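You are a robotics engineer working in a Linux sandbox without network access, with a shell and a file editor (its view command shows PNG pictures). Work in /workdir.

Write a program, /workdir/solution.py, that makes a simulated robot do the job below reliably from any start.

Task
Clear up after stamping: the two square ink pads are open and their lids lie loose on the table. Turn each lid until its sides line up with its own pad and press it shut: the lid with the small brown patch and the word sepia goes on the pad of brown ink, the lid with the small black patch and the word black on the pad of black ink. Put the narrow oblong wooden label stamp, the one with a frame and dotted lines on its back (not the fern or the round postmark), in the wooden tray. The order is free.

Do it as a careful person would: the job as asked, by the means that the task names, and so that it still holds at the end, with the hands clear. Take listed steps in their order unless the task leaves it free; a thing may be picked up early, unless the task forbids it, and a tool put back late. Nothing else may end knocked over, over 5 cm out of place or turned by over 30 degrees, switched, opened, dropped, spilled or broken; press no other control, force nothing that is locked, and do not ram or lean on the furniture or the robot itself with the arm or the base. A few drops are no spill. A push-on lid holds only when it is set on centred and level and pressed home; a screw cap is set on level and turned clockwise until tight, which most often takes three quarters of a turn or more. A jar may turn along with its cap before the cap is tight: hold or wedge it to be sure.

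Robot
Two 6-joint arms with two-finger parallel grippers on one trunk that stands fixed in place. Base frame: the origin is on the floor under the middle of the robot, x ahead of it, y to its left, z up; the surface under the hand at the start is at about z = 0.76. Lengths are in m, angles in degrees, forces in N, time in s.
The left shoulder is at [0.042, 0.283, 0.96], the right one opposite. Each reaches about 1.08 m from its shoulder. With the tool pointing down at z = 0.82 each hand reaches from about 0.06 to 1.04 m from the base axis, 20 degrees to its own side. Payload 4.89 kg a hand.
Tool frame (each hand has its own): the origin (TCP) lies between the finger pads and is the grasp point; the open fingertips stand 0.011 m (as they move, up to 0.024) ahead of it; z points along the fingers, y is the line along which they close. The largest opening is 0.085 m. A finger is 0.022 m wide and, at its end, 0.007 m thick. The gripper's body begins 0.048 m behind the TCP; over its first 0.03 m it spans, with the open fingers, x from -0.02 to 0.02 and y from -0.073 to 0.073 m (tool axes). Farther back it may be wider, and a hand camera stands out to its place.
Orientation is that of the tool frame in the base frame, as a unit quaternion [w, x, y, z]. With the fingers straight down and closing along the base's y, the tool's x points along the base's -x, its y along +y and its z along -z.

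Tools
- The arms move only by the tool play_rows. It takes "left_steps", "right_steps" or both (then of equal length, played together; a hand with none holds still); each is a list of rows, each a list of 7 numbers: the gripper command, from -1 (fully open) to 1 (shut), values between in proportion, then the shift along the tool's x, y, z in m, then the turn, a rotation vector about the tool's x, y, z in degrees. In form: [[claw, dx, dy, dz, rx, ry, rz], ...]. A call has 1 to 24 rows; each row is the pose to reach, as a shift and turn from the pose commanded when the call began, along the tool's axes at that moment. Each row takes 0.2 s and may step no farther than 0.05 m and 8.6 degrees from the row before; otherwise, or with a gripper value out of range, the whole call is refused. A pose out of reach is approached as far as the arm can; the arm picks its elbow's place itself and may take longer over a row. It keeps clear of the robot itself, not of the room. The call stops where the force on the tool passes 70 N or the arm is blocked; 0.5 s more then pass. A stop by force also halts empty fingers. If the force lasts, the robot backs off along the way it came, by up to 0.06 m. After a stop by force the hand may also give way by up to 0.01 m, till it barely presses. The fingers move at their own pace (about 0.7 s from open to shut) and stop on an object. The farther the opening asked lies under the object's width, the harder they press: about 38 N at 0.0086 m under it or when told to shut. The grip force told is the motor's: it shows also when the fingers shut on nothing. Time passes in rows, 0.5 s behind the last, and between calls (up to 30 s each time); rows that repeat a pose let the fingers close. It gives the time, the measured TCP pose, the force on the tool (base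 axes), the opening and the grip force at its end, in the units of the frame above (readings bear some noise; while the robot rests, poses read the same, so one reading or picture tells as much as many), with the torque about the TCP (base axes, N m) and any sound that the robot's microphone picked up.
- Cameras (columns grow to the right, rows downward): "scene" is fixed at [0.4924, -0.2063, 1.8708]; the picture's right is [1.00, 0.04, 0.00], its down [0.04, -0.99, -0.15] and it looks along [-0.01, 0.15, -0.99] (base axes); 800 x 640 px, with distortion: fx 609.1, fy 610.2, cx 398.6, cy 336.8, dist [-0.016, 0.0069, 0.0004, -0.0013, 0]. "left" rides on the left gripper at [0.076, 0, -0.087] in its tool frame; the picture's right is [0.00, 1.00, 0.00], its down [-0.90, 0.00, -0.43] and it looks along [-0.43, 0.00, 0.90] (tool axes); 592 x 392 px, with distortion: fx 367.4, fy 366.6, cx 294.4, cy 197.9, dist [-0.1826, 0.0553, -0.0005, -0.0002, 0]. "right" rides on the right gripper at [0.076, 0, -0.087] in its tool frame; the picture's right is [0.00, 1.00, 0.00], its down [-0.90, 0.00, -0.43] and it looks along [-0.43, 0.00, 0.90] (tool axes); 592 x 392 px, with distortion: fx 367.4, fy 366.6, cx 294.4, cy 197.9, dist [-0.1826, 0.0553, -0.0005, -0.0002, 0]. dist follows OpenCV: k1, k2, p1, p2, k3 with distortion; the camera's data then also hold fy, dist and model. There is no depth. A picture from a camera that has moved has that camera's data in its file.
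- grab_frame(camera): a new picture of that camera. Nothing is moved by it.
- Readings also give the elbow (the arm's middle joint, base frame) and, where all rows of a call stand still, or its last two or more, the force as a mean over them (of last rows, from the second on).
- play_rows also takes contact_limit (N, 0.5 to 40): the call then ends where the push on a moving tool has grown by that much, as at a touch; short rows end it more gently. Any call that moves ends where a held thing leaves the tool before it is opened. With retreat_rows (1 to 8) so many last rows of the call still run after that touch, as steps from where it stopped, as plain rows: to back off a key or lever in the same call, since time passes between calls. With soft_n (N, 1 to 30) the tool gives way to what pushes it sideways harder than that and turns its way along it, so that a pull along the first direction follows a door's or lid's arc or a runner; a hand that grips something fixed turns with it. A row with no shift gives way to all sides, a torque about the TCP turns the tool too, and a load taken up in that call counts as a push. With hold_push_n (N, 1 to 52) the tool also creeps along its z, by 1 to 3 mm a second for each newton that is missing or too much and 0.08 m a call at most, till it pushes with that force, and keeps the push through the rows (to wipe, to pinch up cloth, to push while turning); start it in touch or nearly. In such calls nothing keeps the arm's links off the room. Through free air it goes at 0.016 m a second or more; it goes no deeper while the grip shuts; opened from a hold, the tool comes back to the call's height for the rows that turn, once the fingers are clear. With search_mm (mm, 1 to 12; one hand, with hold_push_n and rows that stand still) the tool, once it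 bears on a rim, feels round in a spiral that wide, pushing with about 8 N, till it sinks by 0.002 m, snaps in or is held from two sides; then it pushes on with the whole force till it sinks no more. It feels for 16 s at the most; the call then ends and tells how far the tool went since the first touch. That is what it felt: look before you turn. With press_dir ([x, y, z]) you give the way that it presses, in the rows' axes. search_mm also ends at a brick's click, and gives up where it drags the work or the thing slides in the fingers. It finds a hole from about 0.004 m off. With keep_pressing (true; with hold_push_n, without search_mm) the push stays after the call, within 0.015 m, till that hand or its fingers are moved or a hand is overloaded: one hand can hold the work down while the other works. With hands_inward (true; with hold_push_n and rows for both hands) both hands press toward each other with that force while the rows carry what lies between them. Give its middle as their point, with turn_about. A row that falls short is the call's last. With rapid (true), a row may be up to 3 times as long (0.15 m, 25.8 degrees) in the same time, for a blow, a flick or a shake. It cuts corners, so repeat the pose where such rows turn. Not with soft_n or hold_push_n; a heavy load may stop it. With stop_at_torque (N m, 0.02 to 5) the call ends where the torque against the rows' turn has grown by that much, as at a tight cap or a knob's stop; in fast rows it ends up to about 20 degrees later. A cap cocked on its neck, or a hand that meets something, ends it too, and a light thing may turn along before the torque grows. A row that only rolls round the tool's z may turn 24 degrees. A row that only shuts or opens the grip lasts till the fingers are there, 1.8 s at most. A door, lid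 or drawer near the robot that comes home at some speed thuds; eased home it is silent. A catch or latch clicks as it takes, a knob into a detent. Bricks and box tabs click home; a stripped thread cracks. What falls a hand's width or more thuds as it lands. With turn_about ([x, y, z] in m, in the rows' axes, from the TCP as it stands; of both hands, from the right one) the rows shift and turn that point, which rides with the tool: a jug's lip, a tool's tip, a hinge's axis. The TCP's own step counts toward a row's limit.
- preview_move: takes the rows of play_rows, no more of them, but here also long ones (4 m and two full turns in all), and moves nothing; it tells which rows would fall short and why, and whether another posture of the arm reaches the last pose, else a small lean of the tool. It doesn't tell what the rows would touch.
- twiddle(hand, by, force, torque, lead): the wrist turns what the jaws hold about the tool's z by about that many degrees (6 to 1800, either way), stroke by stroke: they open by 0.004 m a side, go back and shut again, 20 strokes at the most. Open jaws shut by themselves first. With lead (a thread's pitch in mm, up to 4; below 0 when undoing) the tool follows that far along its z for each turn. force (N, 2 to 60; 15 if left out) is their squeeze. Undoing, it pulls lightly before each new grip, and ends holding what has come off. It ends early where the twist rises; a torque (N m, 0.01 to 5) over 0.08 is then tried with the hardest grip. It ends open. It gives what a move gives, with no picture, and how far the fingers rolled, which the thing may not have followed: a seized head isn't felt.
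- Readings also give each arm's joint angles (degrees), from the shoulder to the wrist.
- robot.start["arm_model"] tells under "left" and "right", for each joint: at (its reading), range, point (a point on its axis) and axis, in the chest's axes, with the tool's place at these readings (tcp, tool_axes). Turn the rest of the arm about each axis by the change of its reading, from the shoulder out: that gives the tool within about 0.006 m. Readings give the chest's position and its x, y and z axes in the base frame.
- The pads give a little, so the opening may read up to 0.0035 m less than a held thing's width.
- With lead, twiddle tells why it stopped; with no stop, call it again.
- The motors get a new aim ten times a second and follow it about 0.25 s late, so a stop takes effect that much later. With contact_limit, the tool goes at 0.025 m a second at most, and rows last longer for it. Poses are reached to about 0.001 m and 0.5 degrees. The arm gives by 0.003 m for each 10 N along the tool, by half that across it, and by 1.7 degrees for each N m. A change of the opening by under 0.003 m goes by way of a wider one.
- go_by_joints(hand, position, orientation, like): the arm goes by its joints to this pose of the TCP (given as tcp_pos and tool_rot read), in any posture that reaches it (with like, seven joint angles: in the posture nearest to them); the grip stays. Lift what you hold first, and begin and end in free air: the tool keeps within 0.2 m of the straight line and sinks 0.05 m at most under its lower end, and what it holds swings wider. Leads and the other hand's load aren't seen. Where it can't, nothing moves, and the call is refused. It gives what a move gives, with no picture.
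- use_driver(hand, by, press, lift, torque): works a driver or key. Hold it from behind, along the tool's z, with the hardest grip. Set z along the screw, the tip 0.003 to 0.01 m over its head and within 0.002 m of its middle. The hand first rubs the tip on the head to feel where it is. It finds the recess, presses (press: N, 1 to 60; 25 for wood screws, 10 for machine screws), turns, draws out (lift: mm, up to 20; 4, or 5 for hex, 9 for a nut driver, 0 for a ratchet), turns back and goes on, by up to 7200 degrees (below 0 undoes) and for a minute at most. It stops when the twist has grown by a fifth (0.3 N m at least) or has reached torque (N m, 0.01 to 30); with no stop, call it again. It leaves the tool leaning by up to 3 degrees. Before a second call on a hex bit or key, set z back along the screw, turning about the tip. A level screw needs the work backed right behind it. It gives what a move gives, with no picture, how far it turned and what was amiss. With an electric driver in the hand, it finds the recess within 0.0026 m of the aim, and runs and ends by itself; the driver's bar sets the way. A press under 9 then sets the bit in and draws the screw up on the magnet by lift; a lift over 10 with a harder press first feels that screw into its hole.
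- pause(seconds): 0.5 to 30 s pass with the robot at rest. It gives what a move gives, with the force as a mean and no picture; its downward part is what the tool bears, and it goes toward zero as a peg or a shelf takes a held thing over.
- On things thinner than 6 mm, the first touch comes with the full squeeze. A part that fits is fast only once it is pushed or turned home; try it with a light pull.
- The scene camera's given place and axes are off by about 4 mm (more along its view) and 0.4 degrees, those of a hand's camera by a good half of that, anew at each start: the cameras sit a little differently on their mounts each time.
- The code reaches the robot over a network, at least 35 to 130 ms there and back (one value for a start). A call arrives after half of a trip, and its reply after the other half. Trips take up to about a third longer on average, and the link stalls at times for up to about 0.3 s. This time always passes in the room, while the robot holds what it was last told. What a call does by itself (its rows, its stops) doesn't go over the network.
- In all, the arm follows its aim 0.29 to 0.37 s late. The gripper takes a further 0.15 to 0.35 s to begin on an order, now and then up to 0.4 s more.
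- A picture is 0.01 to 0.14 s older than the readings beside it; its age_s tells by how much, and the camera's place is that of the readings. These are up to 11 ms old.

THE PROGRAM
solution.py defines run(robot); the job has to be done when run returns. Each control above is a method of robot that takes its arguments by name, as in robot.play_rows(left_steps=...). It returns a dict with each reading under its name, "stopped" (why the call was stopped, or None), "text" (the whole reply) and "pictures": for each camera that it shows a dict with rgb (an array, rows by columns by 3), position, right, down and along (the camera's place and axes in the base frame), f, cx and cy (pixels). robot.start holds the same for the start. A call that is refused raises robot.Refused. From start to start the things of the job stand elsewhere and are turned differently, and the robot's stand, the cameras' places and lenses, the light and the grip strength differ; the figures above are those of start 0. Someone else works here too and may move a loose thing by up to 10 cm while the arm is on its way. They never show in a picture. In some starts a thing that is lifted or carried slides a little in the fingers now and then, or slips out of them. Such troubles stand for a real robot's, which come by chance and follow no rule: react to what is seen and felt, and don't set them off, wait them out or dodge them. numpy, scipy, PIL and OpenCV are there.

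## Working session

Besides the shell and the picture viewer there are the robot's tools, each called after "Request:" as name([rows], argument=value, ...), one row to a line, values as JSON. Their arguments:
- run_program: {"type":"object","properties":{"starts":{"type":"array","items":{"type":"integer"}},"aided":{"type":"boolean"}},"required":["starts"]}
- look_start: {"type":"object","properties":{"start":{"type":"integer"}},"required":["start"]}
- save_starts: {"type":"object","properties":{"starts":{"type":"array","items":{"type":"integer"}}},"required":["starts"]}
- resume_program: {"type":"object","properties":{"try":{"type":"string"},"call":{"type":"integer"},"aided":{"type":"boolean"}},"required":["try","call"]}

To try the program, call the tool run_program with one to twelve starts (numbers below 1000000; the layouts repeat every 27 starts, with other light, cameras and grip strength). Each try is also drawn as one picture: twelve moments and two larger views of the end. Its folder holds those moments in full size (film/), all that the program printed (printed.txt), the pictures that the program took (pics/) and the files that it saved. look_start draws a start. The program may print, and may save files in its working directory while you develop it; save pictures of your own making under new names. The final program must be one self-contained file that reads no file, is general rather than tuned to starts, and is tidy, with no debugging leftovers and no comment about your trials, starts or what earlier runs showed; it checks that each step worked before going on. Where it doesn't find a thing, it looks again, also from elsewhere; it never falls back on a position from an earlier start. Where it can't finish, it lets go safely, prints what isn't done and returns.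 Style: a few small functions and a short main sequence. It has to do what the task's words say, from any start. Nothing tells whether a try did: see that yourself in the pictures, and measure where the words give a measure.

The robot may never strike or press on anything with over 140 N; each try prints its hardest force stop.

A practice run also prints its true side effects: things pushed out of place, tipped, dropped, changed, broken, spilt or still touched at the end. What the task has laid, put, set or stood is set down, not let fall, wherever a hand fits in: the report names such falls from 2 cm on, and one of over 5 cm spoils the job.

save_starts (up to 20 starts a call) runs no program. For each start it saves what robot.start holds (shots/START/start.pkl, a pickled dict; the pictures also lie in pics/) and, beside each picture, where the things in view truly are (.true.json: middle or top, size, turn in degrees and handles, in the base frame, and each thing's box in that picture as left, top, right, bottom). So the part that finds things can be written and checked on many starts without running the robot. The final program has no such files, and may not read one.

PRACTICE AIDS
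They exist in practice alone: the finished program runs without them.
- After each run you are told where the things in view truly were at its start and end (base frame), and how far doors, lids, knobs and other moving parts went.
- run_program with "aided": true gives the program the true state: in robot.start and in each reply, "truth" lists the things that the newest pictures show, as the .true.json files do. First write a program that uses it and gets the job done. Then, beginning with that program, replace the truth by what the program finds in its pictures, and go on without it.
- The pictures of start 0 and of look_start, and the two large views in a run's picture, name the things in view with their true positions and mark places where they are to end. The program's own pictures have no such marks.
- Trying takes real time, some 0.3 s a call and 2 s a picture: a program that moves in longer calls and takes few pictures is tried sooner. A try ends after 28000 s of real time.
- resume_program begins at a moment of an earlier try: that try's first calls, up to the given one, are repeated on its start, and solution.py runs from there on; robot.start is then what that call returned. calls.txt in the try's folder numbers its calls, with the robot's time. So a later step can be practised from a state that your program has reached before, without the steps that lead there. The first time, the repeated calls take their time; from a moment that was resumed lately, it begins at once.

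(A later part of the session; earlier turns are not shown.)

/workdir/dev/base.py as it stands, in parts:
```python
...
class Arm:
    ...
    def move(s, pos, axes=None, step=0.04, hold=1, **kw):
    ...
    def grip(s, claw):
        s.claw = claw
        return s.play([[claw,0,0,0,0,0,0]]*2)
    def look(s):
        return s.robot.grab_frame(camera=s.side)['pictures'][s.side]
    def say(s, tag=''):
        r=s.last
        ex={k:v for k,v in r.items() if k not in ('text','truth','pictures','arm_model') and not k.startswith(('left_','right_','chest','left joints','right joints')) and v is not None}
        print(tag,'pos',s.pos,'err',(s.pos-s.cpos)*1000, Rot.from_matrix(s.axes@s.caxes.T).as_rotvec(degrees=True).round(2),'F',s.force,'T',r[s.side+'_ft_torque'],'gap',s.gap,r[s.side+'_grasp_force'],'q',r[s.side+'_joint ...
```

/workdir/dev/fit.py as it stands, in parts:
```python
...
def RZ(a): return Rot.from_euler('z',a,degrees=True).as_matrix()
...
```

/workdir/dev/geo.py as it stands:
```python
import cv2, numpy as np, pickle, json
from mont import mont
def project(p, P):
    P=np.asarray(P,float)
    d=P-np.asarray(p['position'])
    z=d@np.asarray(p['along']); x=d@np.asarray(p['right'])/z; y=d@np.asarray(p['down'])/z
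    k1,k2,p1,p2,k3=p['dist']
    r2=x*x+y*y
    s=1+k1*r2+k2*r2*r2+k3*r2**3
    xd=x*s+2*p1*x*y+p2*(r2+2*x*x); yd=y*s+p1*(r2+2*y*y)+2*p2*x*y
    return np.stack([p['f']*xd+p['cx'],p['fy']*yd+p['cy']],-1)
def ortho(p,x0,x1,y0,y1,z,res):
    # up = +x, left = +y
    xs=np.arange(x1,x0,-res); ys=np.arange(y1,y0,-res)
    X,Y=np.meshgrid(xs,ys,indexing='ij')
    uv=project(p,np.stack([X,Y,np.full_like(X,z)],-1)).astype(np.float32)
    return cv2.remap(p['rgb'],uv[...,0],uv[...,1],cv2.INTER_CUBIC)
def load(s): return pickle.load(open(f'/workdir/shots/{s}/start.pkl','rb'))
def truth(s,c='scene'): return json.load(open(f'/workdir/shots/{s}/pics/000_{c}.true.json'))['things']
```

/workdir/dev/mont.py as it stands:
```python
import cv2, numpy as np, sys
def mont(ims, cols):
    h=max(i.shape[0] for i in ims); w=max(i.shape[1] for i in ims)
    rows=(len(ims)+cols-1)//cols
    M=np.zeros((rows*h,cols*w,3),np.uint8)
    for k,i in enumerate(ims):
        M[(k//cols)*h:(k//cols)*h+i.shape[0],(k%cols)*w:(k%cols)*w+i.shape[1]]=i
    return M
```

```bash
cd /workdir/dev; cat > kin.py <<'E'
from fit import *
DOWN = np.diag([-1.0, 1.0, -1.0])
def tool_axes(yaw, lean=0.0):
    return RZ(yaw) @ DOWN @ Rot.from_euler('y', -lean, degrees=True).as_matrix()
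def posture(side,pos,A):
    s=1 if side=='left' else -1
    W=pos-0.242*A[:,2]-np.array([0.06,0.42*s,0.96])
    al=np.arctan2(W[1],W[0])+s*np.arcsin(0.134/np.hypot(*W[:2]))
    d=np.array([np.cos(al),np.sin(al),0]); n=np.array([-d[1],d[0],0])
    z4=np.cross(A[:,2],n); z4/=np.linalg.norm(z4)
    P=W-0.1*z4
    return np.hypot(P@d,P[2]), np.degrees(np.arctan2(-z4@A[:,1],-z4@A[:,0]))
BOX=[((-0.011,0.011),(-0.052,0.052),(-0.025,0.015)),((-0.02,0.02),(-0.075,0.075),(-0.105,-0.025)),((-0.04,0.04),(-0.04,0.04),(-0.30,-0.07)),((0.04,0.105),(-0.018,0.018),(-0.13,-0.07)),((-0.072,-0.03),(-0.025,0.025),(-0.135,-0.085))]
def clear(pos,A,b):
    h=np.linspace(0,0.166,18); r=np.interp(h,[0,0.11,0.12,0.135,0.14,0.166],[0.02,0.02,0.013,0.013,0.005,0.003])
    P=(np.c_[np.tile(b,(18,1)),0.762+h]-pos)@A
    B=np.array(BOX)
    d=np.linalg.norm(np.maximum(np.maximum(B[:,None,:,0]-P,P-B[:,None,:,1]),0),axis=2)-r
    return d.min()
if __name__=='__main__':
  print(posture('left',np.array([0.5425,0.1227,0.8047]),tool_axes(125,-25)),np.sqrt(.425**2+.392**2+2*.425*.392*np.cos(np.radians(127.7))),138.2)
  for s in range(27):
    T=truth(s); pads=[t for t in T if t['name']=='ink pad']
    ht=[t for t in T if t['name']=='paper tray']
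    allT=T+truth(s,'left')+truth(s,'right')+(truth(s+27) if s+27<40 else [])
    ref=[(t,c) for n,c in [('heat tool',(0.656,-0.38)),('catalogue page',(0.741,0.249)),('scoring stylus',(0.676,0.031))] for t in allT if t['name']==n]
    off=np.array(ref[0][0]['centre'][:2])-ref[0][1]; b=np.array([0.8,-0.043])+off
    line=f'{s:2d} '
    for pad in pads:
        c=np.r_[pad['centre'][:2],0.786]; opts=[]
        for k in range(4):
            yaw=(pad['yaw']+90*k+180)%360-180
            for sign in (-1,1):
              for lean in range(0,46,5):
                A=tool_axes(yaw,sign*lean); sp,q7=posture('left',c,A); cl=clear(c,A,b)
                if sp<0.805 and abs(q7)<171 and cl>0.01:
                    if lean or sign<0: opts.append(f'({yaw:.0f},{sign*lean},{cl*1000:.0f})')
                    break
        line+=' '.join(opts)+' | '
    print(line)
E
python3 kin.py
```

```text
(np.float64(0.36182531609356), np.float64(138.14945382477066)) 0.36128685308225805 138.2
 0 (-92,0,108) (-2,0,110) (88,0,93) (178,-5,104) | (98,-10,11) (-82,10,11) | 
 1 (-84,0,69) (6,0,71) (96,0,60) (-174,0,71) | (-85,30,11) (95,-30,11) | 
 2 (-8,0,74) (82,0,55) (-98,0,73) |  | 
 3 (-92,0,108) (-2,0,110) (88,0,93) | (80,0,28) (-100,0,28) (-10,0,28) | 
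 4 (-114,0,96) (-24,0,93) (66,0,63) (156,0,93) | (122,0,25) (-148,0,28) (-58,0,25) | 
 5 (-92,0,108) (-2,0,110) (88,0,93) (178,0,110) | (-104,0,24) (-14,0,18) (76,0,24) | 
 6 (-92,0,108) (-2,0,110) (88,0,93) (178,-5,104) | (-79,25,42) (101,-25,42) | 
 7 (-173,0,87) (-83,0,90) (7,0,81) (97,0,90) | (-85,30,11) (95,-30,11) | 
 8 (-92,0,108) (-2,0,110) (88,0,93) | (-85,30,11) (95,-30,11) | 
 9 (92,0,65) (-88,0,84) (2,0,84) | (-85,30,11) (95,-30,11) | 
10 (-92,0,108) (-2,0,110) (88,0,93) | (73,0,51) (-107,0,51) (-17,0,41) | 
11 (-3,0,95) (87,0,74) (177,-15,83) (-93,0,95) | (101,-10,11) (-169,0,10) (-79,10,11) | 
12 (-66,0,93) (24,0,80) (114,0,93) (-156,0,91) | (-85,30,11) (95,-30,11) | 
13 (156,0,71) (-114,0,74) (-24,0,71) (66,0,41) | (-85,30,11) (95,-30,11) | 
14 (64,0,35) (154,0,65) (-116,0,68) (-26,0,65) | (-85,30,11) (95,-30,11) (-175,5,17) | 
15 (-92,0,108) (-2,0,110) (88,0,93) | (-82,5,26) (98,-5,26) (-172,-5,18) | 
16 (-92,0,108) (-2,0,110) (88,0,93) | (58,0,28) (148,0,31) (-122,0,28) (-32,0,31) | 
17 (116,0,89) (-154,0,87) (-64,0,89) (26,0,76) | (-179,0,25) (-89,0,25) (1,-5,11) (91,0,25) | 
18 (62,0,42) (152,0,72) (-118,0,75) (-28,0,72) | (178,-5,36) (-92,10,44) (-2,5,12) (88,-10,44) | 
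19 (-92,0,108) (-2,0,110) (88,0,93) | (102,0,29) (-168,0,32) (-78,0,29) | 
20 (10,0,89) (100,0,89) (-170,0,94) (-80,0,94) | (-96,0,27) (-6,0,15) (84,0,27) (174,0,26) | 
21 (132,0,91) (-138,0,92) (-48,0,91) (42,0,63) |  | 
22 (-121,0,91) (-31,0,88) (59,0,58) (149,0,88) | (-179,10,11) (-89,45,11) (91,-45,11) | 
23 (-92,0,108) (-2,0,110) (88,0,93) |  | 
24 (24,0,83) (114,0,98) (-156,0,97) (-66,0,98) | (103,-40,11) (-167,5,14) (-77,40,11) | 
25 (-64,0,83) (26,0,66) (116,0,83) (-154,0,81) | (-85,30,11) (95,-30,11) | 
26 (-92,0,108) (-2,0,110) (88,0,93) | (97,-10,12) (-173,5,13) (-83,10,12) | 
```

```bash
cd /workdir; cat > dev/vis.py <<'E'
from scipy.optimize import least_squares
from scipy.ndimage import gaussian_filter1d, map_coordinates
def RZ(a): return Rot.from_euler('z',a,degrees=True).as_matrix()
def RV(v): return Rot.from_rotvec(v,degrees=True).as_matrix()
MOUNT=np.array([0.0758,0,-0.0873])
def project(p, P):
    d=(np.asarray(P,float)-p['o'])@p['C']
    z=d[...,2]; x=d[...,0]/z; y=d[...,1]/z
    k1,k2,p1,p2,k3=p['dist']
    r2=x*x+y*y
    s=1+k1*r2+k2*r2*r2+k3*r2**3
    xd=x*s+2*p1*x*y+p2*(r2+2*x*x); yd=y*s+p1*(r2+2*y*y)+2*p2*x*y
    return np.stack([p['f']*xd+p['cx'],p['fy']*yd+p['cy']],-1)
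def view(arm,cal=np.zeros(6)):
    p=dict(arm.look()); p['tcp']=arm.pos; p['A']=arm.axes
    return place(p,cal)
def place(p,cal):
    p=dict(p)
    p['o']=p['tcp']+p['A']@(MOUNT+cal[:3]); p['C']=np.array([p['right'],p['down'],p['along']]).T@RV(cal[3:6])
    return p
def sample(p,img,P):
    uv=project(p,P)
    return map_coordinates(img,[uv[...,1],uv[...,0]],order=1,cval=np.nan)
NORM=np.array([[1,0,0],[0,1,0],[-1,0,0],[0,-1,0.]])
def edges(p,c,R,half,w,n=24):
    g=p['rgb'].astype(float).mean(2)
    t=np.linspace(-0.8,0.8,n)*half; s=np.linspace(-w,w,81)
    N=np.repeat(NORM,n,0); T=np.cross([0,0,1],N)
    B=N*half+T*np.tile(t,4)[:,None]
    prof=sample(p,g,c+(B[:,None]+N[:,None]*s[:,None])@R.T)
    px=np.linalg.norm(c-p['o'])/p['f']
    d=-gaussian_filter1d(prof,0.7*px/(s[1]-s[0]),axis=1,order=1,mode='nearest')
    ok=np.isfinite(d).all(1); d=np.nan_to_num(d)
    k=d.argmax(1); m=d.max(1,keepdims=True)
    wt=np.clip(d-0.5*m,0,None)*(np.abs(s-s[k][:,None])<2.5*px)
    off=(wt*s).sum(1)/(wt.sum(1)+1e-12)
    E=c+(B+N*off[:,None])@R.T
    return ((E-p['o'])@p['C'])[ok],N[ok]
def resid(p,rays,N,c,R,half):
    rays=rays@p['C'].T; o=p['o']
    t=((c-o)@R[:,2])/(rays@R[:,2])
    return 1000*((((o+rays*t[:,None]-c)@R)*N).sum(1)-half)
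def fit(p,c,yaw,half,ws=(0.006,0.002,0.0015),tilt=False):
    x=np.r_[c,yaw,0,0][:6 if tilt else 4]
    ax=lambda x:(RV([x[4],x[5],0]) if tilt else np.eye(3))@RZ(x[3])
    for w in ws:
        rays,N=edges(p,x[:3],ax(x),half,w)
        r=least_squares(lambda x:resid(p,rays,N,x[:3],ax(x),half),x,loss='cauchy',f_scale=0.3,x_scale=([.001]*3+[1]*3)[:len(x)])
        x=r.x
    return x,np.mean(np.abs(r.fun)<0.3),rays,N
LABEL=0.0308; CUSH=0.0292
def calibrate(L,c,yaw):
    D=[]
    for dy,lean,h in [(-60,0,0.17),(-90,20,0.06),(0,-20,0.06),(90,-20,0.06),(90,0,0.17)]:
        A=tool_axes(dy,lean)
        L.move(c-h*A[:,2]-0.3*h*A[:,0],A,hold=2); p=view(L)
        x,q,rays,N=fit(p,c,yaw,LABEL); D.append((p,rays,N))
    def F(v): return np.r_[np.concatenate([resid(place(p,v),rays,N,v[6:9],RZ(v[9]),LABEL) for p,rays,N in D]),v[:3]/0.003,v[3:6]/0.3]
    r=least_squares(F,np.r_[np.zeros(6),c,yaw],x_scale=[.001]*3+[1]*3+[.001]*3+[1],loss='soft_l1',f_scale=0.5)
    print('cal',r.x,np.std(r.fun))
    return r.x[:6],r.x[6:]
def settle(L,pos,A=None):
    L.move(pos,A); 
    for _ in range(3):
        e=np.asarray(pos)-L.pos
        if np.linalg.norm(e)<0.0003: break
        L.move(L.cpos+e,hold=1); L.say(' settle')
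def tr(r,names=('ink pad','ink pad lid')):
    print('  truth',[(t['name'],t['centre'],t['yaw'],t['tilt'],t['foot_top_z']) for t in r['truth'] if t['name'] in names])
E
cat > dev/exp3.py <<'E'
def run(robot):
    L = Arm(robot,'left'); shots=[]
    cal,lid=calibrate(L,np.array([0.56,0.1,0.7735]),-55)
    lean=-25; off=0.015; yaw=lid[3]+180
    A=tool_axes(yaw,lean); th=np.radians(abs(lean))
    g=lid[:3]+off*RZ(yaw)[:,0]+[0,0,-0.0115+0.0015+0.0152*np.cos(th)+0.011*np.sin(th)]-0.0152*A[:,2]*[1,1,0]
    L.move(g+[0,0,0.05],A); settle(L,g+[0,0,0.02]); L.say('above')
    shots.append(view(L,cal)); print(fit(shots[-1],lid[:3],lid[3],LABEL)[:2])
    L.move(L.cpos-[0,0,0.03],contact_limit=3); L.say('touch'); print(g, L.last['text'][-300:])
    L.move(g); L.say('at g')
    L.grip(1); L.say('grip')
    shots.append(view(L,cal)); print(fit(shots[-1],lid[:3],lid[3],LABEL,tilt=True)[:2])
    L.move(L.cpos+[0,0,0.1]); L.say('lift')
    p0=L.pos.copy()
    shots.append(view(L,cal)); x=fit(shots[-1],lid[:3]+[0,0,0.1],lid[3],LABEL,tilt=True); print(x[:2]); x=x[0]
    inh=L.axes.T@(x[:3]-L.pos); inR=L.axes.T@RV([x[4],x[5],0])@RZ(x[3]); print(inh)
    pad=np.array([0.919,0.118,0.7755]); A=tool_axes(88,lean)
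    goal=pad-A@inh
    L.move([0.7,0.2,0.97],A)
    for d in ([0,0.05,0.16],[0,0,0.16],[0,0.06,0.1],[0,0.08,0.06],[0,0.0,0.05]):
        L.move(goal+d,hold=2); L.say('look'); shots.append(view(L,cal)); print(fit(shots[-1],pad,88,CUSH)[:2])
        c=L.pos+L.axes@inh
        x=fit(shots[-1],c,88,LABEL,tilt=True); print(x[:2], L.axes.T@(x[0][:3]-L.pos))
    pickle.dump(shots,open('shots.pkl','wb'))
E
cat dev/base.py dev/vis.py dev/exp3.py > solution.py
```

```text
(no output)
```

Request:
run_program(starts=[0], aided=true)

```text
start 0: the program ran to its end; ended at 41 s after 33 calls; force stops 0; side effects: black pad/cap is still touched; picture: runs/005_start0/film.png
truly, at the start (base frame, m): label rubber stamp middle [0.332, -0.13, 0.772], turned 1.0 degrees; paper tray top [0.355, -0.319, 0.764], turned -142.0 degrees; ink pad middle [0.919, 0.118, 0.769], turned -92.0 degrees; ink pad middle [0.875, 0.013, 0.769], turned 98.0 degrees; heat tool power key middle [0.648, -0.38, 0.805], slid to -0.0 (shut 0.0, open 0.002); music paper slip middle [0.585, -0.19, 0.763]; dotted paper strip middle [0.669, 0.241, 0.763]; heat tool middle [0.656, -0.38, 0.782], turned 180.0 degrees; ink pad lid middle [0.56, 0.1, 0.768], turned -55.0 degrees; felt pen middle [0.602, -0.106, 0.77], turned 87.0 degrees; catalogue page middle [0.741, 0.249, 0.763]; pen cap middle [0.666, -0.11, 0.768], turned 87.0 degrees; mechanical pencil middle [0.648, -0.095, 0.768], turned -5.0 degrees; scoring stylus middle [0.676, 0.031, 0.767], turned -167.0 degrees; bone folder middle [0.614, -0.035, 0.765], turned -155.0 degrees; ink pad lid middle [0.4, 0.07, 0.766], turned -125.0 degrees
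truly, at the end (base frame, m): label rubber stamp middle [0.332, -0.13, 0.772], turned 1.0 degrees; paper tray top [0.355, -0.319, 0.764], turned -142.0 degrees; ink pad middle [0.919, 0.118, 0.769], turned -92.0 degrees; ink pad middle [0.875, 0.013, 0.769], turned 98.0 degrees; ink pad lid middle [0.92, 0.117, 0.821], turned -92.0 degrees; fern rubber stamp middle [1.0, 0.15, 0.774], turned -82.0 degrees; kraft trade card middle [0.904, 0.217, 0.763]; postmark rubber stamp middle [1.01, 0.085, 0.774], turned -102.0 degrees; glue stopper pin middle [0.787, 0.083, 0.771], turned -102.0 degrees; ruler middle [1.072, 0.28, 0.763], turned -88.0 degrees; glue bottle middle [0.8, -0.043, 0.845], turned -90.0 degrees; catalogue page middle [0.741, 0.249, 0.763]; paper hinge middle [0.94, 0.35, 0.763]; foam ink dauber middle [0.99, -0.09, 0.798], turned -90.0 degrees; heat tool power key middle [0.648, -0.38, 0.805], slid to -0.0 (shut 0.0, open 0.002); music paper slip middle [0.585, -0.19, 0.763]
truly, parts that move: heat tool power key slides from 0 (shut) to 2 (open) mm: -0 at the start, -0 to -0 on the way, -0 at the end; binder clip jaw turns from 0 (shut) to 30 (open) degrees: -0 at the start, -0 to -0 on the way, -0 at the end
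.0849 0.2 q [11.1, 29.8, 0.0, 126.7, 175.1, 73.2, 139.2] {'time_s': 24.9}
grip pos [0.5468 0.1168 0.7819] err [-0.877  -0.3366  0.4135] [0. 0. 0.] F [0.4 0.2 2.9] T [-0.02, 0.01, -0.02] gap 0.0741 38.0 q [11.0, 29.8, 0.0, 126.7, 175.1, 73.1, 139.1] {'time_s': 27.2}
(array([  0.5598,   0.0984,   0.773 , -54.6901,  -0.117 ,   0.3013]), np.float64(1.0))
lift pos [0.5464 0.1178 0.8817] err [-1.277   0.6634  0.2135] [0. 0. 0.] F [ 0.1 -1.  -0.2] T [0.0, 0.03, -0.01] gap 0.0741 38.3 q [10.9, 15.6, 0.0, 124.4, 158.5, 73.1, 139.0] {'time_s': 28.9}
(array([  0.5594,   0.0994,   0.8728, -54.699 ,  -0.0879,   0.2798]), np.float64(1.0))
[0.0167 0.     0.0175]
look pos [0.9199 0.1886 0.9455] err [ 0.0918 -1.9299  1.1735] [ 0.01 -0.21  0.3 ] F [-0.8 -0.7 -0.4] T [0.01, -0.02, 0.01] gap 0.0741 37.7 q [-0.3, 60.4, 0.0, 30.1, 89.7, 65.0, 87.7] {'time_s': 33.3}
(array([ 0.9191,  0.1174,  0.7742, 88.0311]), np.float64(0.5625))
(array([ 0.919 ,  0.1661,  0.9365, 88.2185,  0.3402,  0.103 ]), np.float64(1.0)) [0.0167 0.0002 0.0177]
look pos [0.9194 0.1401 0.9461] err [-0.4082 -0.4299  1.7735] [ 0.01 -0.21  0.3 ] F [ 0.1  0.1 -0.2] T [-0.01, -0.03, 0.01] gap 0.0741 37.6 q [2.9, 62.7, 0.0, 25.9, 89.3, 65.0, 91.3] {'time_s': 35.0}
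(array([ 0.919 ,  0.1173,  0.7721, 91.6016]), np.float64(0.5))
(array([ 0.9186,  0.1175,  0.9371, 88.2324,  0.3456,  0.0362]), np.float64(1.0)) [0.0167 0.0001 0.0177]
look pos [0.919  0.2    0.8851] err [-0.8082 -0.5299  0.7735] [ 0.01 -0.21  0.3 ] F [ 0.4 -0.5  0.2] T [0.02, 0.0, -0.04] gap 0.0741 38.1 q [-1.1, 61.0, 0.0, 37.7, 97.5, 65.0, 86.9] {'time_s': 37.0}
(array([ 0.9187,  0.1167,  0.7726, 89.0691]), np.float64(0.6875))
(array([ 0.9181,  0.1774,  0.8761, 88.2283,  0.3483,  0.0929]), np.float64(1.0)) [0.0167 0.0002 0.0177]
look pos [0.9201 0.2214 0.8444] err [0.2918 0.8701 0.0735] [ 0.01 -0.21  0.3 ] F [-0.3  0.1  0.1] T [0.0, 0.02, 0.02] gap 0.0741 37.0 q [-2.5, 62.3, 0.0, 41.1, 101.6, 65.0, 85.3] {'time_s': 38.8}
(array([ 0.9193,  0.1218,  0.7721, 88.5375]), np.float64(0.78125))
(array([ 0.9193,  0.1989,  0.8354, 88.2242,  0.3845,  0.0605]), np.float64(1.0)) [0.0166 0.0002 0.0177]
look pos [0.9206 0.1394 0.835 ] err [ 0.7918 -1.1299  0.6735] [ 0.01 -0.21  0.3 ] F [ 0.2  0.3 -0.4] T [0.0, -0.01, -0.01] gap 0.0741 38.3 q [2.9, 65.8, 0.0, 36.2, 102.7, 65.0, 91.3] {'time_s': 40.8}
(array([ 0.9209,  0.1193,  0.7826, 88.3168]), np.float64(0.53125))
(array([ 0.9198,  0.1168,  0.826 , 88.2314,  0.3511,  0.0589]), np.float64(1.0)) [0.0167 0.0002 0.0177]
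```

```bash
cd /workdir/dev; head -40 ../runs/005_start0/printed.txt | grep -v "^right\|^chest" | sed 's/q \[[^]]*\]//' | cut -c1-220 | head -16; python3 -c "
from geo import *
S=pickle.load(open('../runs/005_start0/shots.pkl','rb'))
cv2.imwrite('m0.png',mont([p['rgb'][...,::-1] for p in S[:2]+S[3:7]],3))
"; tail -3 ../runs/005_start0/calls.txt
```

```text
cal [  0.002    0.0026  -0.0009   0.2603  -0.0193  -0.0128   0.56     0.0996   0.7731 -54.8047] 0.1102150686579054
 settle pos [0.5467 0.1171 0.8016] err [-0.7541  0.1269 -0.773 ] [ 0.16 -0.06  0.08] F [-0.1  0.4  0.1] T [0.02, 0.03, 0.0] gap 0.0849 0.1  {'time_s': 19.4}
 settle pos [0.5482 0.1172 0.8016] err [-0.2311  0.1903 -0.6595] [ 0.16 -0.06  0.08] F [-0.1  0.1  0.4] T [-0.03, -0.02, 0.02] gap 0.0849 0.1  {'time_s': 20.5}
 settle pos [0.5482 0.1171 0.8016] err [ 0.2919  0.1538 -0.546 ] [ 0.16 -0.06  0.08] F [-1.1  1.   0.1] T [-0.05, 0.0, 0.0] gap 0.0849 0.0  {'time_s': 21.6}
above pos [0.5482 0.1171 0.8016] err [ 0.2919  0.1538 -0.546 ] [ 0.16 -0.06  0.08] F [-1.1  1.   0.1] T [-0.05, 0.0, 0.0] gap 0.0849 0.0  {'time_s': 21.6}
(array([  0.5602,   0.0995,   0.773 , -54.7548]), np.float64(1.0))
touch pos [0.5483 0.1179 0.7766] err [0. 0. 0.] [0. 0. 0.] F [0.3 0.2 0.6] T [-0.03, 0.01, -0.04] gap 0.0849 0.1  {'stopped': "stopped in row 2 (left hand): the force on the tool changed by as much as was asked; the comm
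[0.5477 0.1171 0.7815] out the tool's z of: [310.0, -30.0]
stopped in row 2 (left hand): the force on the tool changed by as much as was asked; the commanded pose now lies on the row's line, as far along as the tool got
at g pos [0.5468 0.1168 0.7817] err [-0.877  -0.3366  0.2135] [ 0.05 -0.15  0.03] F [ 0.1  0.8 -0.8] T [0.04, -0.07, 0.03] gap 0.0849 0.2  {'time_s': 24.9}
grip pos [0.5468 0.1168 0.7819] err [-0.877  -0.3366  0.4135] [0. 0. 0.] F [0.4 0.2 2.9] T [-0.02, 0.01, -0.02] gap 0.0741 38.0  {'time_s': 27.2}
(array([  0.5598,   0.0984,   0.773 , -54.6901,  -0.117 ,   0.3013]), np.float64(1.0))
lift pos [0.5464 0.1178 0.8817] err [-1.277   0.6634  0.2135] [0. 0. 0.] F [ 0.1 -1.  -0.2] T [0.0, 0.03, -0.01] gap 0.0741 38.3  {'time_s': 28.9}
(array([  0.5594,   0.0994,   0.8728, -54.699 ,  -0.0879,   0.2798]), np.float64(1.0))
[0.0167 0.     0.0175]
look pos [0.9199 0.1886 0.9455] err [ 0.0918 -1.9299  1.1735] [ 0.01 -0.21  0.3 ] F [-0.8 -0.7 -0.4] T [0.01, -0.02, 0.01] gap 0.0741 37.7  {'time_s': 33.3}
31 38.9 s grab_frame
32 40.8 s play_rows
33 40.9 s grab_frame
```

View /workdir/dev/m0.png

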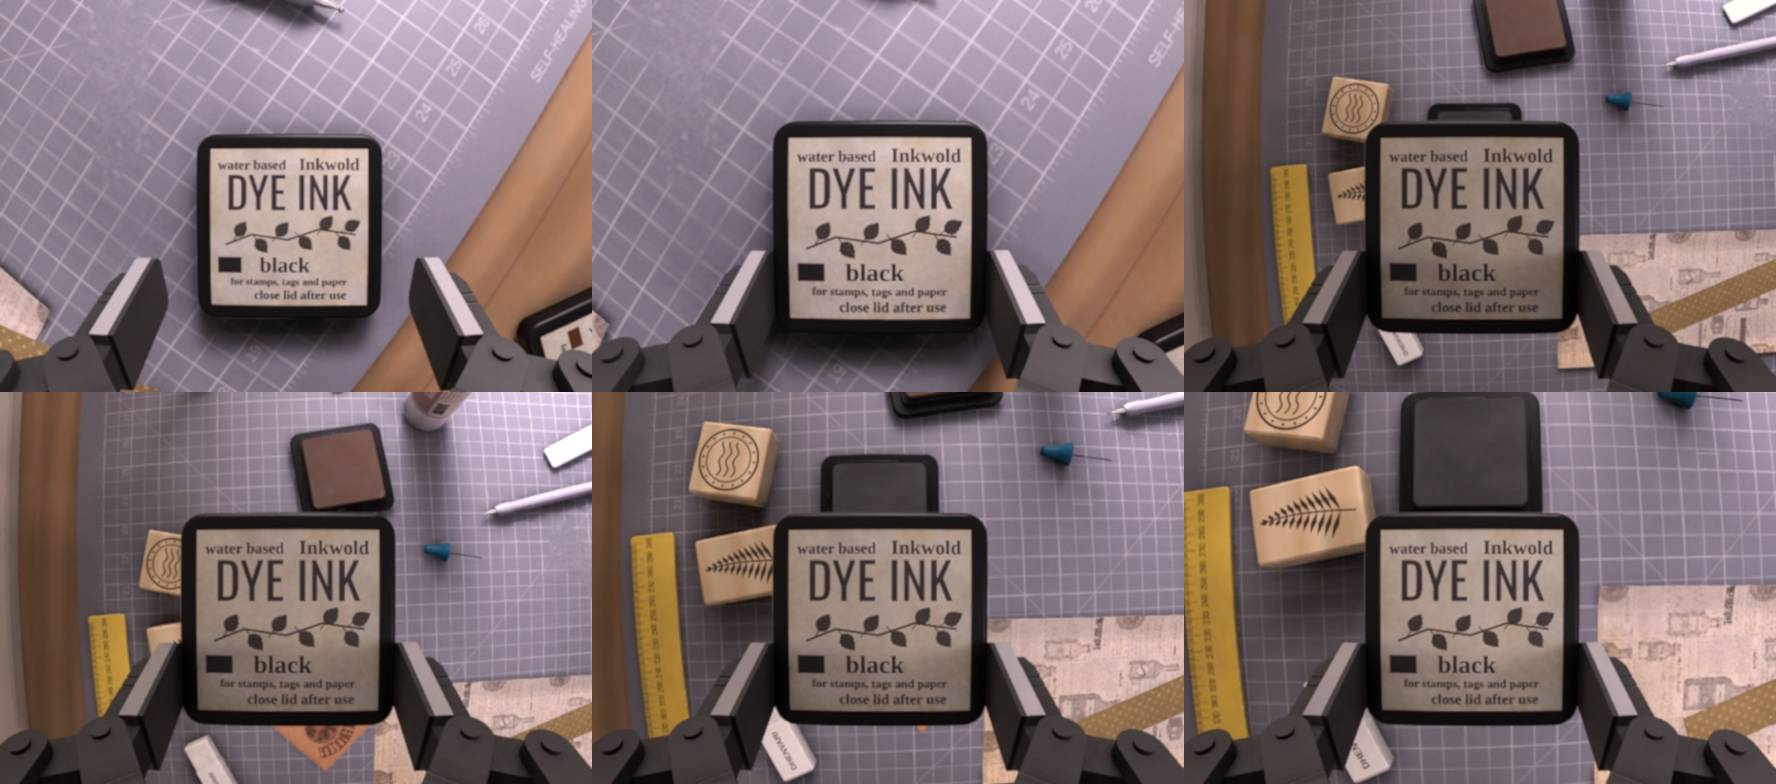

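```bash
cd /workdir; cat > dev/exp4.py <<'E'
def run(robot):
    L = Arm(robot,'left') if 'left_tcp_pos' in robot.start else None
    L.claw=1
    cal=np.array([0.002,0.0026,-0.0009,0.2603,-0.0193,-0.0128])
    inh=np.array([0.0167,0.0002,0.0177]); pad=np.array([0.919,0.1177,0.7755])
    def lid():
        x=fit(view(L,cal),L.pos+L.axes@inh,88,LABEL,tilt=True); print('   lid',x[0],x[1]); return x[0]
    A0=L.caxes
    for dx,dy,dyaw in [(0.005,0,0),(0.003,0,0),(0,0.004,0),(0,0,6),(0.002,0,0),(0,0,0)]:
        print('=====',dx,dy,dyaw)
        A=RZ(dyaw)@A0
        goal=pad+[dx,dy,0.02]-A@inh
        L.move(goal,A); L.move(L.cpos+goal-L.pos); lid()
        L.move(L.cpos-[0,0,0.022],contact_limit=2,step=0.003); L.say('touch'); lid(); tr(L.last)
        if (dx,dy,dyaw)==(0,0,0):
            for k in range(8):
                L.move(L.cpos-[0,0,0.001],hold=2); L.say('push'); lid()
            tr(L.last)
        L.move(L.cpos+[0,0,0.02]); L.say('up'); lid(); tr(L.last)
E
cat dev/base.py dev/vis.py dev/exp4.py > solution.py
```

```text
(no output)
```

Request:
resume_program(try="005_start0", call=32, aided=true)

```text
start 0: the program ran to its end; ended at 86 s after 58 calls; force stops 0; side effects: black pad/cap is still touched; picture: runs/006_start0/film.png
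truly, at the start (base frame, m): label rubber stamp middle [0.332, -0.13, 0.772], turned 1.0 degrees; paper tray top [0.355, -0.319, 0.764], turned -142.0 degrees; ink pad middle [0.919, 0.118, 0.769], turned -92.0 degrees; ink pad middle [0.875, 0.013, 0.769], turned 98.0 degrees; heat tool power key middle [0.648, -0.38, 0.805], slid to -0.0 (shut 0.0, open 0.002); music paper slip middle [0.585, -0.19, 0.763]; dotted paper strip middle [0.669, 0.241, 0.763]; heat tool middle [0.656, -0.38, 0.782], turned 180.0 degrees; ink pad lid middle [0.56, 0.1, 0.768], turned -55.0 degrees; felt pen middle [0.602, -0.106, 0.77], turned 87.0 degrees; catalogue page middle [0.741, 0.249, 0.763]; pen cap middle [0.666, -0.11, 0.768], turned 87.0 degrees; mechanical pencil middle [0.648, -0.095, 0.768], turned -5.0 degrees; scoring stylus middle [0.676, 0.031, 0.767], turned -167.0 degrees; bone folder middle [0.614, -0.035, 0.765], turned -155.0 degrees; ink pad lid middle [0.4, 0.07, 0.766], turned -125.0 degrees
truly, at the end (base frame, m): label rubber stamp middle [0.332, -0.13, 0.772], turned 1.0 degrees; paper tray top [0.355, -0.319, 0.764], turned -142.0 degrees; ink pad middle [0.919, 0.119, 0.783], turned -91.0 degrees; ink pad middle [0.875, 0.013, 0.769], turned 98.0 degrees; ink pad lid middle [0.919, 0.119, 0.788], turned -92.0 degrees; fern rubber stamp middle [1.001, 0.15, 0.774], turned -82.0 degrees; kraft trade card middle [0.904, 0.217, 0.763]; postmark rubber stamp middle [1.01, 0.085, 0.774], turned -102.0 degrees; glue stopper pin middle [0.787, 0.083, 0.771], turned -102.0 degrees; ruler middle [1.072, 0.28, 0.763], turned -88.0 degrees; catalogue page middle [0.741, 0.249, 0.763]; glue bottle middle [0.8, -0.043, 0.845], turned -90.0 degrees; foam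 ink dauber middle [0.99, -0.09, 0.798], turned -90.0 degrees; heat tool power key middle [0.648, -0.38, 0.805], slid to -0.0 (shut 0.0, open 0.002); scoring stylus middle [0.676, 0.031, 0.767], turned -167.0 degrees; music paper slip middle [0.585, -0.19, 0.763]
truly, parts that move: heat tool power key slides from 0 (shut) to 2 (open) mm: -0 at the start, -0 to -0 on the way, -0 at the end; binder clip jaw turns from 0 (shut) to 30 (open) degrees: -0 at the start, -0 to -0 on the way, -0 at the end
0.7] {'time_s': 74.5}
   lid [ 0.9195  0.1197  0.7811 88.0404  0.3132  0.2746] 1.0
push pos [0.9203 0.1414 0.789 ] err [0.1 0.1 1.7] [-0.08 -0.08  0.02] F [-1.2  0.1  4.4] T [-0.06, -0.01, -0.01] gap 0.0738 37.7 q [2.8, 68.3, 0.0, 38.0, 106.8, 64.9, 90.7] {'time_s': 76.0}
   lid [ 0.9195  0.1198  0.7809 88.017   0.2235  0.2508] 1.0
push pos [0.9205 0.1414 0.7889] err [0.3 0.1 2.6] [-0.24 -0.07  0.02] F [-1.4 -0.6  6.1] T [-0.1, 0.01, -0.01] gap 0.0738 37.9 q [2.7, 68.3, 0.0, 38.0, 106.8, 64.8, 90.7] {'time_s': 77.5}
   lid [ 0.9198  0.12    0.7809 87.9999  0.1456  0.2165] 1.0
push pos [0.9209 0.1408 0.7887] err [ 0.7 -0.5  3.4] [-0.24 -0.07  0.02] F [-0.2  0.8  5.9] T [-0.12, -0.02, 0.0] gap 0.0738 38.1 q [2.8, 68.4, 0.0, 37.8, 106.7, 64.9, 90.7] {'time_s': 79.0}
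   lid [ 0.9202  0.1194  0.7807 88.0103  0.1297  0.2198] 1.0
push pos [0.9206 0.141  0.7876] err [ 0.4 -0.3  3.3] [-0.08 -0.11 -0.14] F [-0.5  0.5  7.2] T [-0.07, 0.01, -0.03] gap 0.0738 37.4 q [2.8, 68.5, 0.0, 37.8, 106.8, 64.9, 90.7] {'time_s': 80.5, 'heard': 'snap'}
   lid [ 0.9197  0.1194  0.7795 87.9917  0.0973  0.2415] 1.0
push pos [0.9208 0.1411 0.7876] err [ 0.6 -0.2  4.3] [-0.16 -0.03 -0.16] F [-0.4  0.   7.4] T [-0.09, 0.03, -0.03] gap 0.0738 37.8 q [2.8, 68.5, 0.0, 37.8, 106.8, 64.8, 90.7] {'time_s': 82.0}
   lid [ 0.9201  0.1196  0.7796 87.9912  0.0117  0.2035] 1.0
push pos [0.9209 0.1411 0.7876] err [ 0.7 -0.2  5.3] [-0.18 -0.17 -0.05] F [-0.4 -1.5  7.8] T [-0.09, 0.04, -0.02] gap 0.0738 37.8 q [2.8, 68.5, 0.0, 37.8, 106.8, 64.8, 90.7] {'time_s': 83.5}
   lid [ 0.92    0.1196  0.7796 88.0076 -0.0042  0.2269] 1.0
push pos [0.921  0.1411 0.7876] err [ 0.8 -0.2  6.3] [-0.18 -0.17 -0.05] F [-2.3  0.  11.5] T [-0.04, 0.09, -0.01] gap 0.0738 38.0 q [2.8, 68.6, 0.0, 37.7, 106.8, 64.8, 90.7] {'time_s': 85.0}
   lid [ 0.9201  0.1196  0.7796 87.9791 -0.0647  0.1853] 1.0
  truth [('ink pad', [0.92, 0.12, 0.769], -91.0, 0, [0.762, 0.775]), ('ink pad', [0.875, 0.013, 0.769], 98.0, 0, [0.762, 0.775]), ('ink pad lid', [0.92, 0.12, 0.774], -92.0, 0, [0.768, 0.78])]
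up pos [0.9201 0.1402 0.8018] err [-0.1 -1.1  0.5] [ 0.08  0.08 -0.02] F [0.3 0.6 0.5] T [0.04, 0.02, 0.02] gap 0.0738 37.8 q [2.9, 67.5, 0.0, 37.5, 105.6, 65.1, 90.8] {'time_s': 86.3}
   lid [ 0.9195  0.1187  0.7937 88.0442  0.2317  0.3192] 1.0
  truth [('ink pad', [0.919, 0.119, 0.783], -91.0, 0, [0.776, 0.79]), ('ink pad', [0.875, 0.013, 0.769], 98.0, 0, [0.762, 0.775]), ('ink pad lid', [0.919, 0.119, 0.788], -92.0, 0, [0.783, 0.794])]
```

```bash
cd /workdir; sed 's/q \[[^]]*\]//; s/(.ink pad., \[0.875[^)]*), //; s/T \[[^]]*\]//' runs/006_start0/printed.txt | cut -c1-190 | head -52
```

```text
===== 0.005 0 0
   lid [ 0.9232  0.1185  0.7957 88.04    0.41    0.3816] 1.0
touch pos [0.9243 0.141  0.7979] err [0. 0. 0.] [0. 0. 0.] F [-0.9  0.4  1.6]  gap 0.0738 37.3  {'stopped': "stopped in row 4 (left hand): the force on the tool changed by as much as was ask
   lid [ 0.9237  0.1196  0.7898 88.0502  0.3719  0.3049] 1.0
  truth [('ink pad', [0.919, 0.118, 0.769], -92.0, 0, [0.762, 0.775]), ('ink pad lid', [0.923, 0.12, 0.785], -92.0, 0, [0.779, 0.79])]
up pos [0.9242 0.1406 0.818 ] err [-0.1 -0.4  0.1] [0. 0. 0.] F [ 0.5 -0.7 -0.8]  gap 0.0738 38.1  {'time_s': 45.6}
   lid [ 0.9233  0.1192  0.8099 88.0189  0.3975  0.4002] 1.0
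  truth [('ink pad', [0.919, 0.118, 0.769], -92.0, 0, [0.762, 0.775]), ('ink pad lid', [0.923, 0.12, 0.805], -92.0, 0, [0.799, 0.81])]
===== 0.003 0 0
   lid [ 0.9223  0.1194  0.7955 88.0438  0.3637  0.3801] 1.0
touch pos [0.923  0.1402 0.7974] err [0. 0. 0.] [0. 0. 0.] F [-0.8  0.3  0.2]  gap 0.0738 37.7  {'stopped': "stopped in row 4 (left hand): the force on the tool changed by as much as was ask
   lid [ 0.9222  0.1188  0.7893 88.0428  0.3972  0.3805] 1.0
  truth [('ink pad', [0.919, 0.118, 0.769], -92.0, 0, [0.762, 0.775]), ('ink pad lid', [0.922, 0.119, 0.784], -92.0, 0, [0.778, 0.79])]
up pos [0.9231 0.14   0.818 ] err [ 0.1 -0.2  0.6] [0. 0. 0.] F [-0.1  0.2 -0.1]  gap 0.0738 37.5  {'time_s': 50.9}
   lid [ 0.9222  0.1186  0.8099 88.0413  0.3938  0.4097] 1.0
  truth [('ink pad', [0.919, 0.118, 0.769], -92.0, 0, [0.762, 0.775]), ('ink pad lid', [0.922, 0.119, 0.805], -92.0, 0, [0.799, 0.81])]
===== 0 0.004 0
   lid [ 0.9198  0.1237  0.7965 88.0311  0.385   0.364 ] 1.0
touch pos [0.9207 0.1447 0.7944] err [0. 0. 0.] [0. 0. 0.] F [-0.4 -0.1  1. ]  gap 0.0738 37.7  {'stopped': "stopped in row 6 (left hand): the force on the tool changed by as much as was ask
   lid [ 0.9199  0.1231  0.7863 88.0451  0.3328  0.3338] 1.0
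  truth [('ink pad', [0.919, 0.118, 0.769], -92.0, 0, [0.762, 0.776]), ('ink pad lid', [0.92, 0.123, 0.781], -92.0, 0, [0.775, 0.787])]
up pos [0.9206 0.1436 0.8142] err [-0.1 -1.1 -0.2] [0. 0. 0.] F [ 0.1  0.8 -1. ]  gap 0.0738 37.0  {'time_s': 56.6}
   lid [ 0.9197  0.1222  0.8061 88.0272  0.3957  0.3733] 1.0
  truth [('ink pad', [0.919, 0.118, 0.769], -92.0, 0, [0.762, 0.775]), ('ink pad lid', [0.92, 0.122, 0.801], -92.0, 0, [0.795, 0.807])]
===== 0 0 6
   lid [ 0.919   0.1192  0.7965 93.6125  0.3477  0.4459] 1.0
touch pos [0.9174 0.141  0.7906] err [0. 0. 0.] [0. 0. 0.] F [0.8 0.1 0.7]  gap 0.0738 37.1  {'stopped': "stopped in row 7 (left hand): the force on the tool changed by as much as was asked;
   lid [ 0.9188  0.1196  0.7825 93.596   0.3564  0.4207] 1.0
  truth [('ink pad', [0.919, 0.119, 0.769], -91.0, 0, [0.762, 0.775]), ('ink pad lid', [0.919, 0.12, 0.777], -87.0, 0, [0.771, 0.783])]
up pos [0.9173 0.142  0.8108] err [-0.1  1.   0.2] [0. 0. 0.] F [-1.2 -0.8 -0.9]  gap 0.0738 37.6  {'time_s': 62.7}
   lid [ 0.9186  0.1206  0.8027 93.5984  0.3709  0.4663] 1.0
  truth [('ink pad', [0.919, 0.119, 0.769], -91.0, 0, [0.762, 0.775]), ('ink pad lid', [0.919, 0.121, 0.797], -87.0, 0, [0.791, 0.803])]
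===== 0.002 0 0
   lid [ 0.9213  0.1185  0.7964 88.537   0.4136  0.2999] 1.0
touch pos [0.9213 0.1392 0.7939] err [0. 0. 0.] [0. 0. 0.] F [ 1.  -0.1 -0.5]  gap 0.0738 36.7  {'stopped': "stopped in row 6 (left hand): the force on the tool changed by as much as was ask
   lid [ 0.9209  0.1178  0.7858 88.5314  0.4184  0.3344] 1.0
  truth [('ink pad', [0.919, 0.119, 0.769], -91.0, 0, [0.762, 0.775]), ('ink pad lid', [0.921, 0.118, 0.78], -92.0, 0, [0.775, 0.786])]
up pos [0.9222 0.1393 0.8145] err [0.9 0.1 0.6] [0. 0. 0.] F [0.4 0.  0. ]  gap 0.0738 37.7  {'time_s': 68.3}
   lid [ 0.9218  0.1179  0.8064 88.5391  0.3875  0.3216] 1.0
  truth [('ink pad', [0.919, 0.119, 0.769], -91.0, 0, [0.762, 0.775]), ('ink pad lid', [0.922, 0.118, 0.801], -92.0, 0, [0.795, 0.807])]
===== 0 0 0
   lid [ 0.9195  0.1188  0.7958 88.035   0.4066  0.3177] 1.0
touch pos [0.9202 0.1413 0.7893] err [0. 0. 0.] [0. 0. 0.] F [0.3 0.1 0.6]  gap 0.0738 37.5  {'stopped': "stopped in row 7 (left hand): the force on the tool changed by as much as was asked;
   lid [ 0.9195  0.1199  0.7812 88.0439  0.3741  0.3136] 1.0
  truth [('ink pad', [0.919, 0.12, 0.769], -91.0, 0, [0.762, 0.775]), ('ink pad lid', [0.919, 0.12, 0.776], -92.0, 0, [0.77, 0.782])]
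push pos [0.9202 0.1413 0.7892] err [0.  0.  0.9] [0. 0. 0.] F [-0.1  0.5  3.1]  gap 0.0738 37.3  {'time_s': 74.5}
   lid [ 0.9195  0.1197  0.7811 88.0404  0.3132  0.2746] 1.0
push pos [0.9203 0.1414 0.789 ] err [0.1 0.1 1.7] [-0.08 -0.08  0.02] F [-1.2  0.1  4.4]  gap 0.0738 37.7  {'time_s': 76.0}
   lid [ 0.9195  0.1198  0.7809 88.017   0.2235  0.2508] 1.0
push pos [0.9205 0.1414 0.7889] err [0.3 0.1 2.6] [-0.24 -0.07  0.02] F [-1.4 -0.6  6.1]  gap 0.0738 37.9  {'time_s': 77.5}
   lid [ 0.9198  0.12    0.7809 87.9999  0.1456  0.2165] 1.0
push pos [0.9209 0.1408 0.7887] err [ 0.7 -0.5  3.4] [-0.24 -0.07  0.02] F [-0.2  0.8  5.9]  gap 0.0738 38.1  {'time_s': 79.0}
```

```bash
cd /workdir; cat > dev/exp4.py <<'E'
def run(robot):
    L = Arm(robot,'left')
    L.claw=1
    cal=np.array([0.002,0.0026,-0.0009,0.2603,-0.0193,-0.0128])
    inh=np.array([0.0167,0.0002,0.0177]); pad=np.array([0.919,0.1177,0.7755])
    def lid():
        x=fit(view(L,cal),L.pos+L.axes@inh,88,LABEL,tilt=True); print('   lid',x[0],x[1]); return x[0]
    A0=L.caxes
    for dx,dy,dyaw in [(0.008,0,0),(0,-0.007,0),(0.005,0,0),(0,-0.004,0),(0.003,0,0),(0.002,0,0),(0,0,0)]:
        print('=====',dx,dy,dyaw)
        pad[:2]=[t for t in L.last['truth'] if t['name']=='ink pad'][0]['centre'][:2]
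        A=RZ(dyaw)@A0
        goal=pad+[dx,dy,0.02]-A@inh
        L.move(goal,A); L.move(L.cpos+goal-L.pos); lid()
        r=L.move(L.cpos-[0,0,0.028],contact_limit=12,step=0.003); L.say('touch'); lid(); tr(L.last)
        if r.get('heard'): break
        L.move(L.cpos+[0,0,0.02]); tr(L.last)
    L.grip(-0.9); L.say('open'); lid(); L.move(L.cpos+[0,0,0.04]); tr(L.last); print(fit(view(L,cal),pad+[0,0,0.004],88,LABEL,tilt=True)[:2])
E
cat dev/base.py dev/vis.py dev/exp4.py > solution.py
```

```text
(no output)
```

Request:
resume_program(try="005_start0", call=32, aided=true)

```text
start 0: the program ran to its end; ended at 66 s after 27 calls; force stops 0; side effects: none; picture: runs/007_start0/film.png
truly, at the start (base frame, m): label rubber stamp middle [0.332, -0.13, 0.772], turned 1.0 degrees; paper tray top [0.355, -0.319, 0.764], turned -142.0 degrees; ink pad middle [0.919, 0.118, 0.769], turned -92.0 degrees; ink pad middle [0.875, 0.013, 0.769], turned 98.0 degrees; heat tool power key middle [0.648, -0.38, 0.805], slid to -0.0 (shut 0.0, open 0.002); music paper slip middle [0.585, -0.19, 0.763]; dotted paper strip middle [0.669, 0.241, 0.763]; heat tool middle [0.656, -0.38, 0.782], turned 180.0 degrees; ink pad lid middle [0.56, 0.1, 0.768], turned -55.0 degrees; felt pen middle [0.602, -0.106, 0.77], turned 87.0 degrees; catalogue page middle [0.741, 0.249, 0.763]; pen cap middle [0.666, -0.11, 0.768], turned 87.0 degrees; mechanical pencil middle [0.648, -0.095, 0.768], turned -5.0 degrees; scoring stylus middle [0.676, 0.031, 0.767], turned -167.0 degrees; bone folder middle [0.614, -0.035, 0.765], turned -155.0 degrees; ink pad lid middle [0.4, 0.07, 0.766], turned -125.0 degrees
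truly, at the end (base frame, m): label rubber stamp middle [0.332, -0.13, 0.772], turned 1.0 degrees; paper tray top [0.355, -0.319, 0.764], turned -142.0 degrees; ink pad middle [0.918, 0.117, 0.769], turned -91.0 degrees; ink pad middle [0.875, 0.013, 0.769], turned 98.0 degrees; ink pad lid middle [0.918, 0.117, 0.775], turned -92.0 degrees; fern rubber stamp middle [1.003, 0.15, 0.774], turned -81.0 degrees; kraft trade card middle [0.904, 0.217, 0.763]; postmark rubber stamp middle [1.01, 0.085, 0.774], turned -102.0 degrees; glue stopper pin middle [0.787, 0.083, 0.771], turned -102.0 degrees; glue bottle middle [0.8, -0.043, 0.845], turned -90.0 degrees; ruler middle [1.072, 0.28, 0.763], turned -88.0 degrees; catalogue page middle [0.741, 0.249, 0.763]; paper hinge middle [0.94, 0.35, 0.763]; foam ink dauber middle [0.99, -0.09, 0.798], turned -90.0 degrees; heat tool power key middle [0.648, -0.38, 0.805], slid to -0.0 (shut 0.0, open 0.002); music paper slip middle [0.585, -0.19, 0.763]
truly, parts that move: heat tool power key slides from 0 (shut) to 2 (open) mm: -0 at the start, -0 to -0 on the way, -0 at the end
0.919, 0.112, 0.801], -92.0, 0, [0.795, 0.807])]
===== 0.005 0 0
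   lid [ 0.9248  0.1188  0.7959 88.0318  0.3115  0.0398] 1.0
touch pos [0.9269 0.1408 0.7974] err [0. 0. 0.] [0. 0. 0.] F [-1.7 -0.1  0.9] T [0.01, -0.06, 0.01] gap 0.0738 37.2 q [2.8, 68.4, 0.0, 36.7, 106.7, 64.9, 90.8] {'stopped': "stopped in row 7 (left hand): the force on the tool changed by as much as was asked; the commanded pose now lies on the row's line, as far along as the tool got", 'time_s': 55.9, 'stopped in row 7 (left hand)': "the force on the tool changed by as much as was asked; the commanded pose now lies on the row's line, as far along as the tool got"}
   lid [ 0.9264  0.1192  0.7893 88.1138  0.2319 -0.8202] 1.0
  truth [('ink pad', [0.919, 0.118, 0.769], -92.0, 0, [0.762, 0.775]), ('ink pad', [0.875, 0.013, 0.769], 98.0, 0, [0.762, 0.775]), ('ink pad lid', [0.926, 0.119, 0.784], -92.0, 1, [0.777, 0.79])]
  truth [('ink pad', [0.919, 0.118, 0.769], -92.0, 0, [0.762, 0.775]), ('ink pad', [0.875, 0.013, 0.769], 98.0, 0, [0.762, 0.775]), ('ink pad lid', [0.926, 0.118, 0.803], -92.0, 0, [0.797, 0.809])]
===== 0 -0.004 0
   lid [ 0.9195  0.1149  0.7961 88.1108  0.1488  1.1147] 1.0
touch pos [0.9197 0.1375 0.789 ] err [0. 0. 0.] [0. 0. 0.] F [ 0.3  1.2 -1. ] T [0.03, -0.05, -0.01] gap 0.0738 37.9 q [3.1, 68.7, 0.0, 37.1, 105.9, 65.0, 91.1] {'stopped': "stopped in row 9 (left hand): the force on the tool changed by as much as was asked; the commanded pose now lies on the row's line, as far along as the tool got", 'time_s': 62.2, 'heard': 'snap', 'stopped in row 9 (left hand)': "the force on the tool changed by as much as was asked; the commanded pose now lies on the row's line, as far along as the tool got"}
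   lid [ 0.9188  0.1159  0.7809 88.103   0.3374  0.4973] 1.0
  truth [('ink pad', [0.919, 0.116, 0.77], -91.0, 0, [0.763, 0.777]), ('ink pad', [0.875, 0.013, 0.769], 98.0, 0, [0.762, 0.775]), ('ink pad lid', [0.919, 0.116, 0.776], -92.0, 0, [0.77, 0.782])]
open pos [0.9189 0.1377 0.7898] err [-0.8  0.2  0.8] [-0.07  0.59  0.04] F [-0.1 -0.1 -0.1] T [0.01, -0.01, 0.02] gap 0.0808 0.0 q [3.0, 68.8, 0.0, 36.7, 105.1, 65.0, 91.0] {'time_s': 63.9}
   lid [ 0.9186  0.1172  0.7799 88.148   0.2637  0.036 ] 1.0
  truth [('ink pad', [0.918, 0.117, 0.769], -91.0, 0, [0.762, 0.775]), ('ink pad', [0.875, 0.013, 0.769], 98.0, 0, [0.762, 0.775]), ('ink pad lid', [0.918, 0.117, 0.775], -92.0, 0, [0.769, 0.78])]
(array([ 0.9186,  0.1171,  0.78  , 88.1283,  0.2069,  0.4537]), np.float64(1.0))
```

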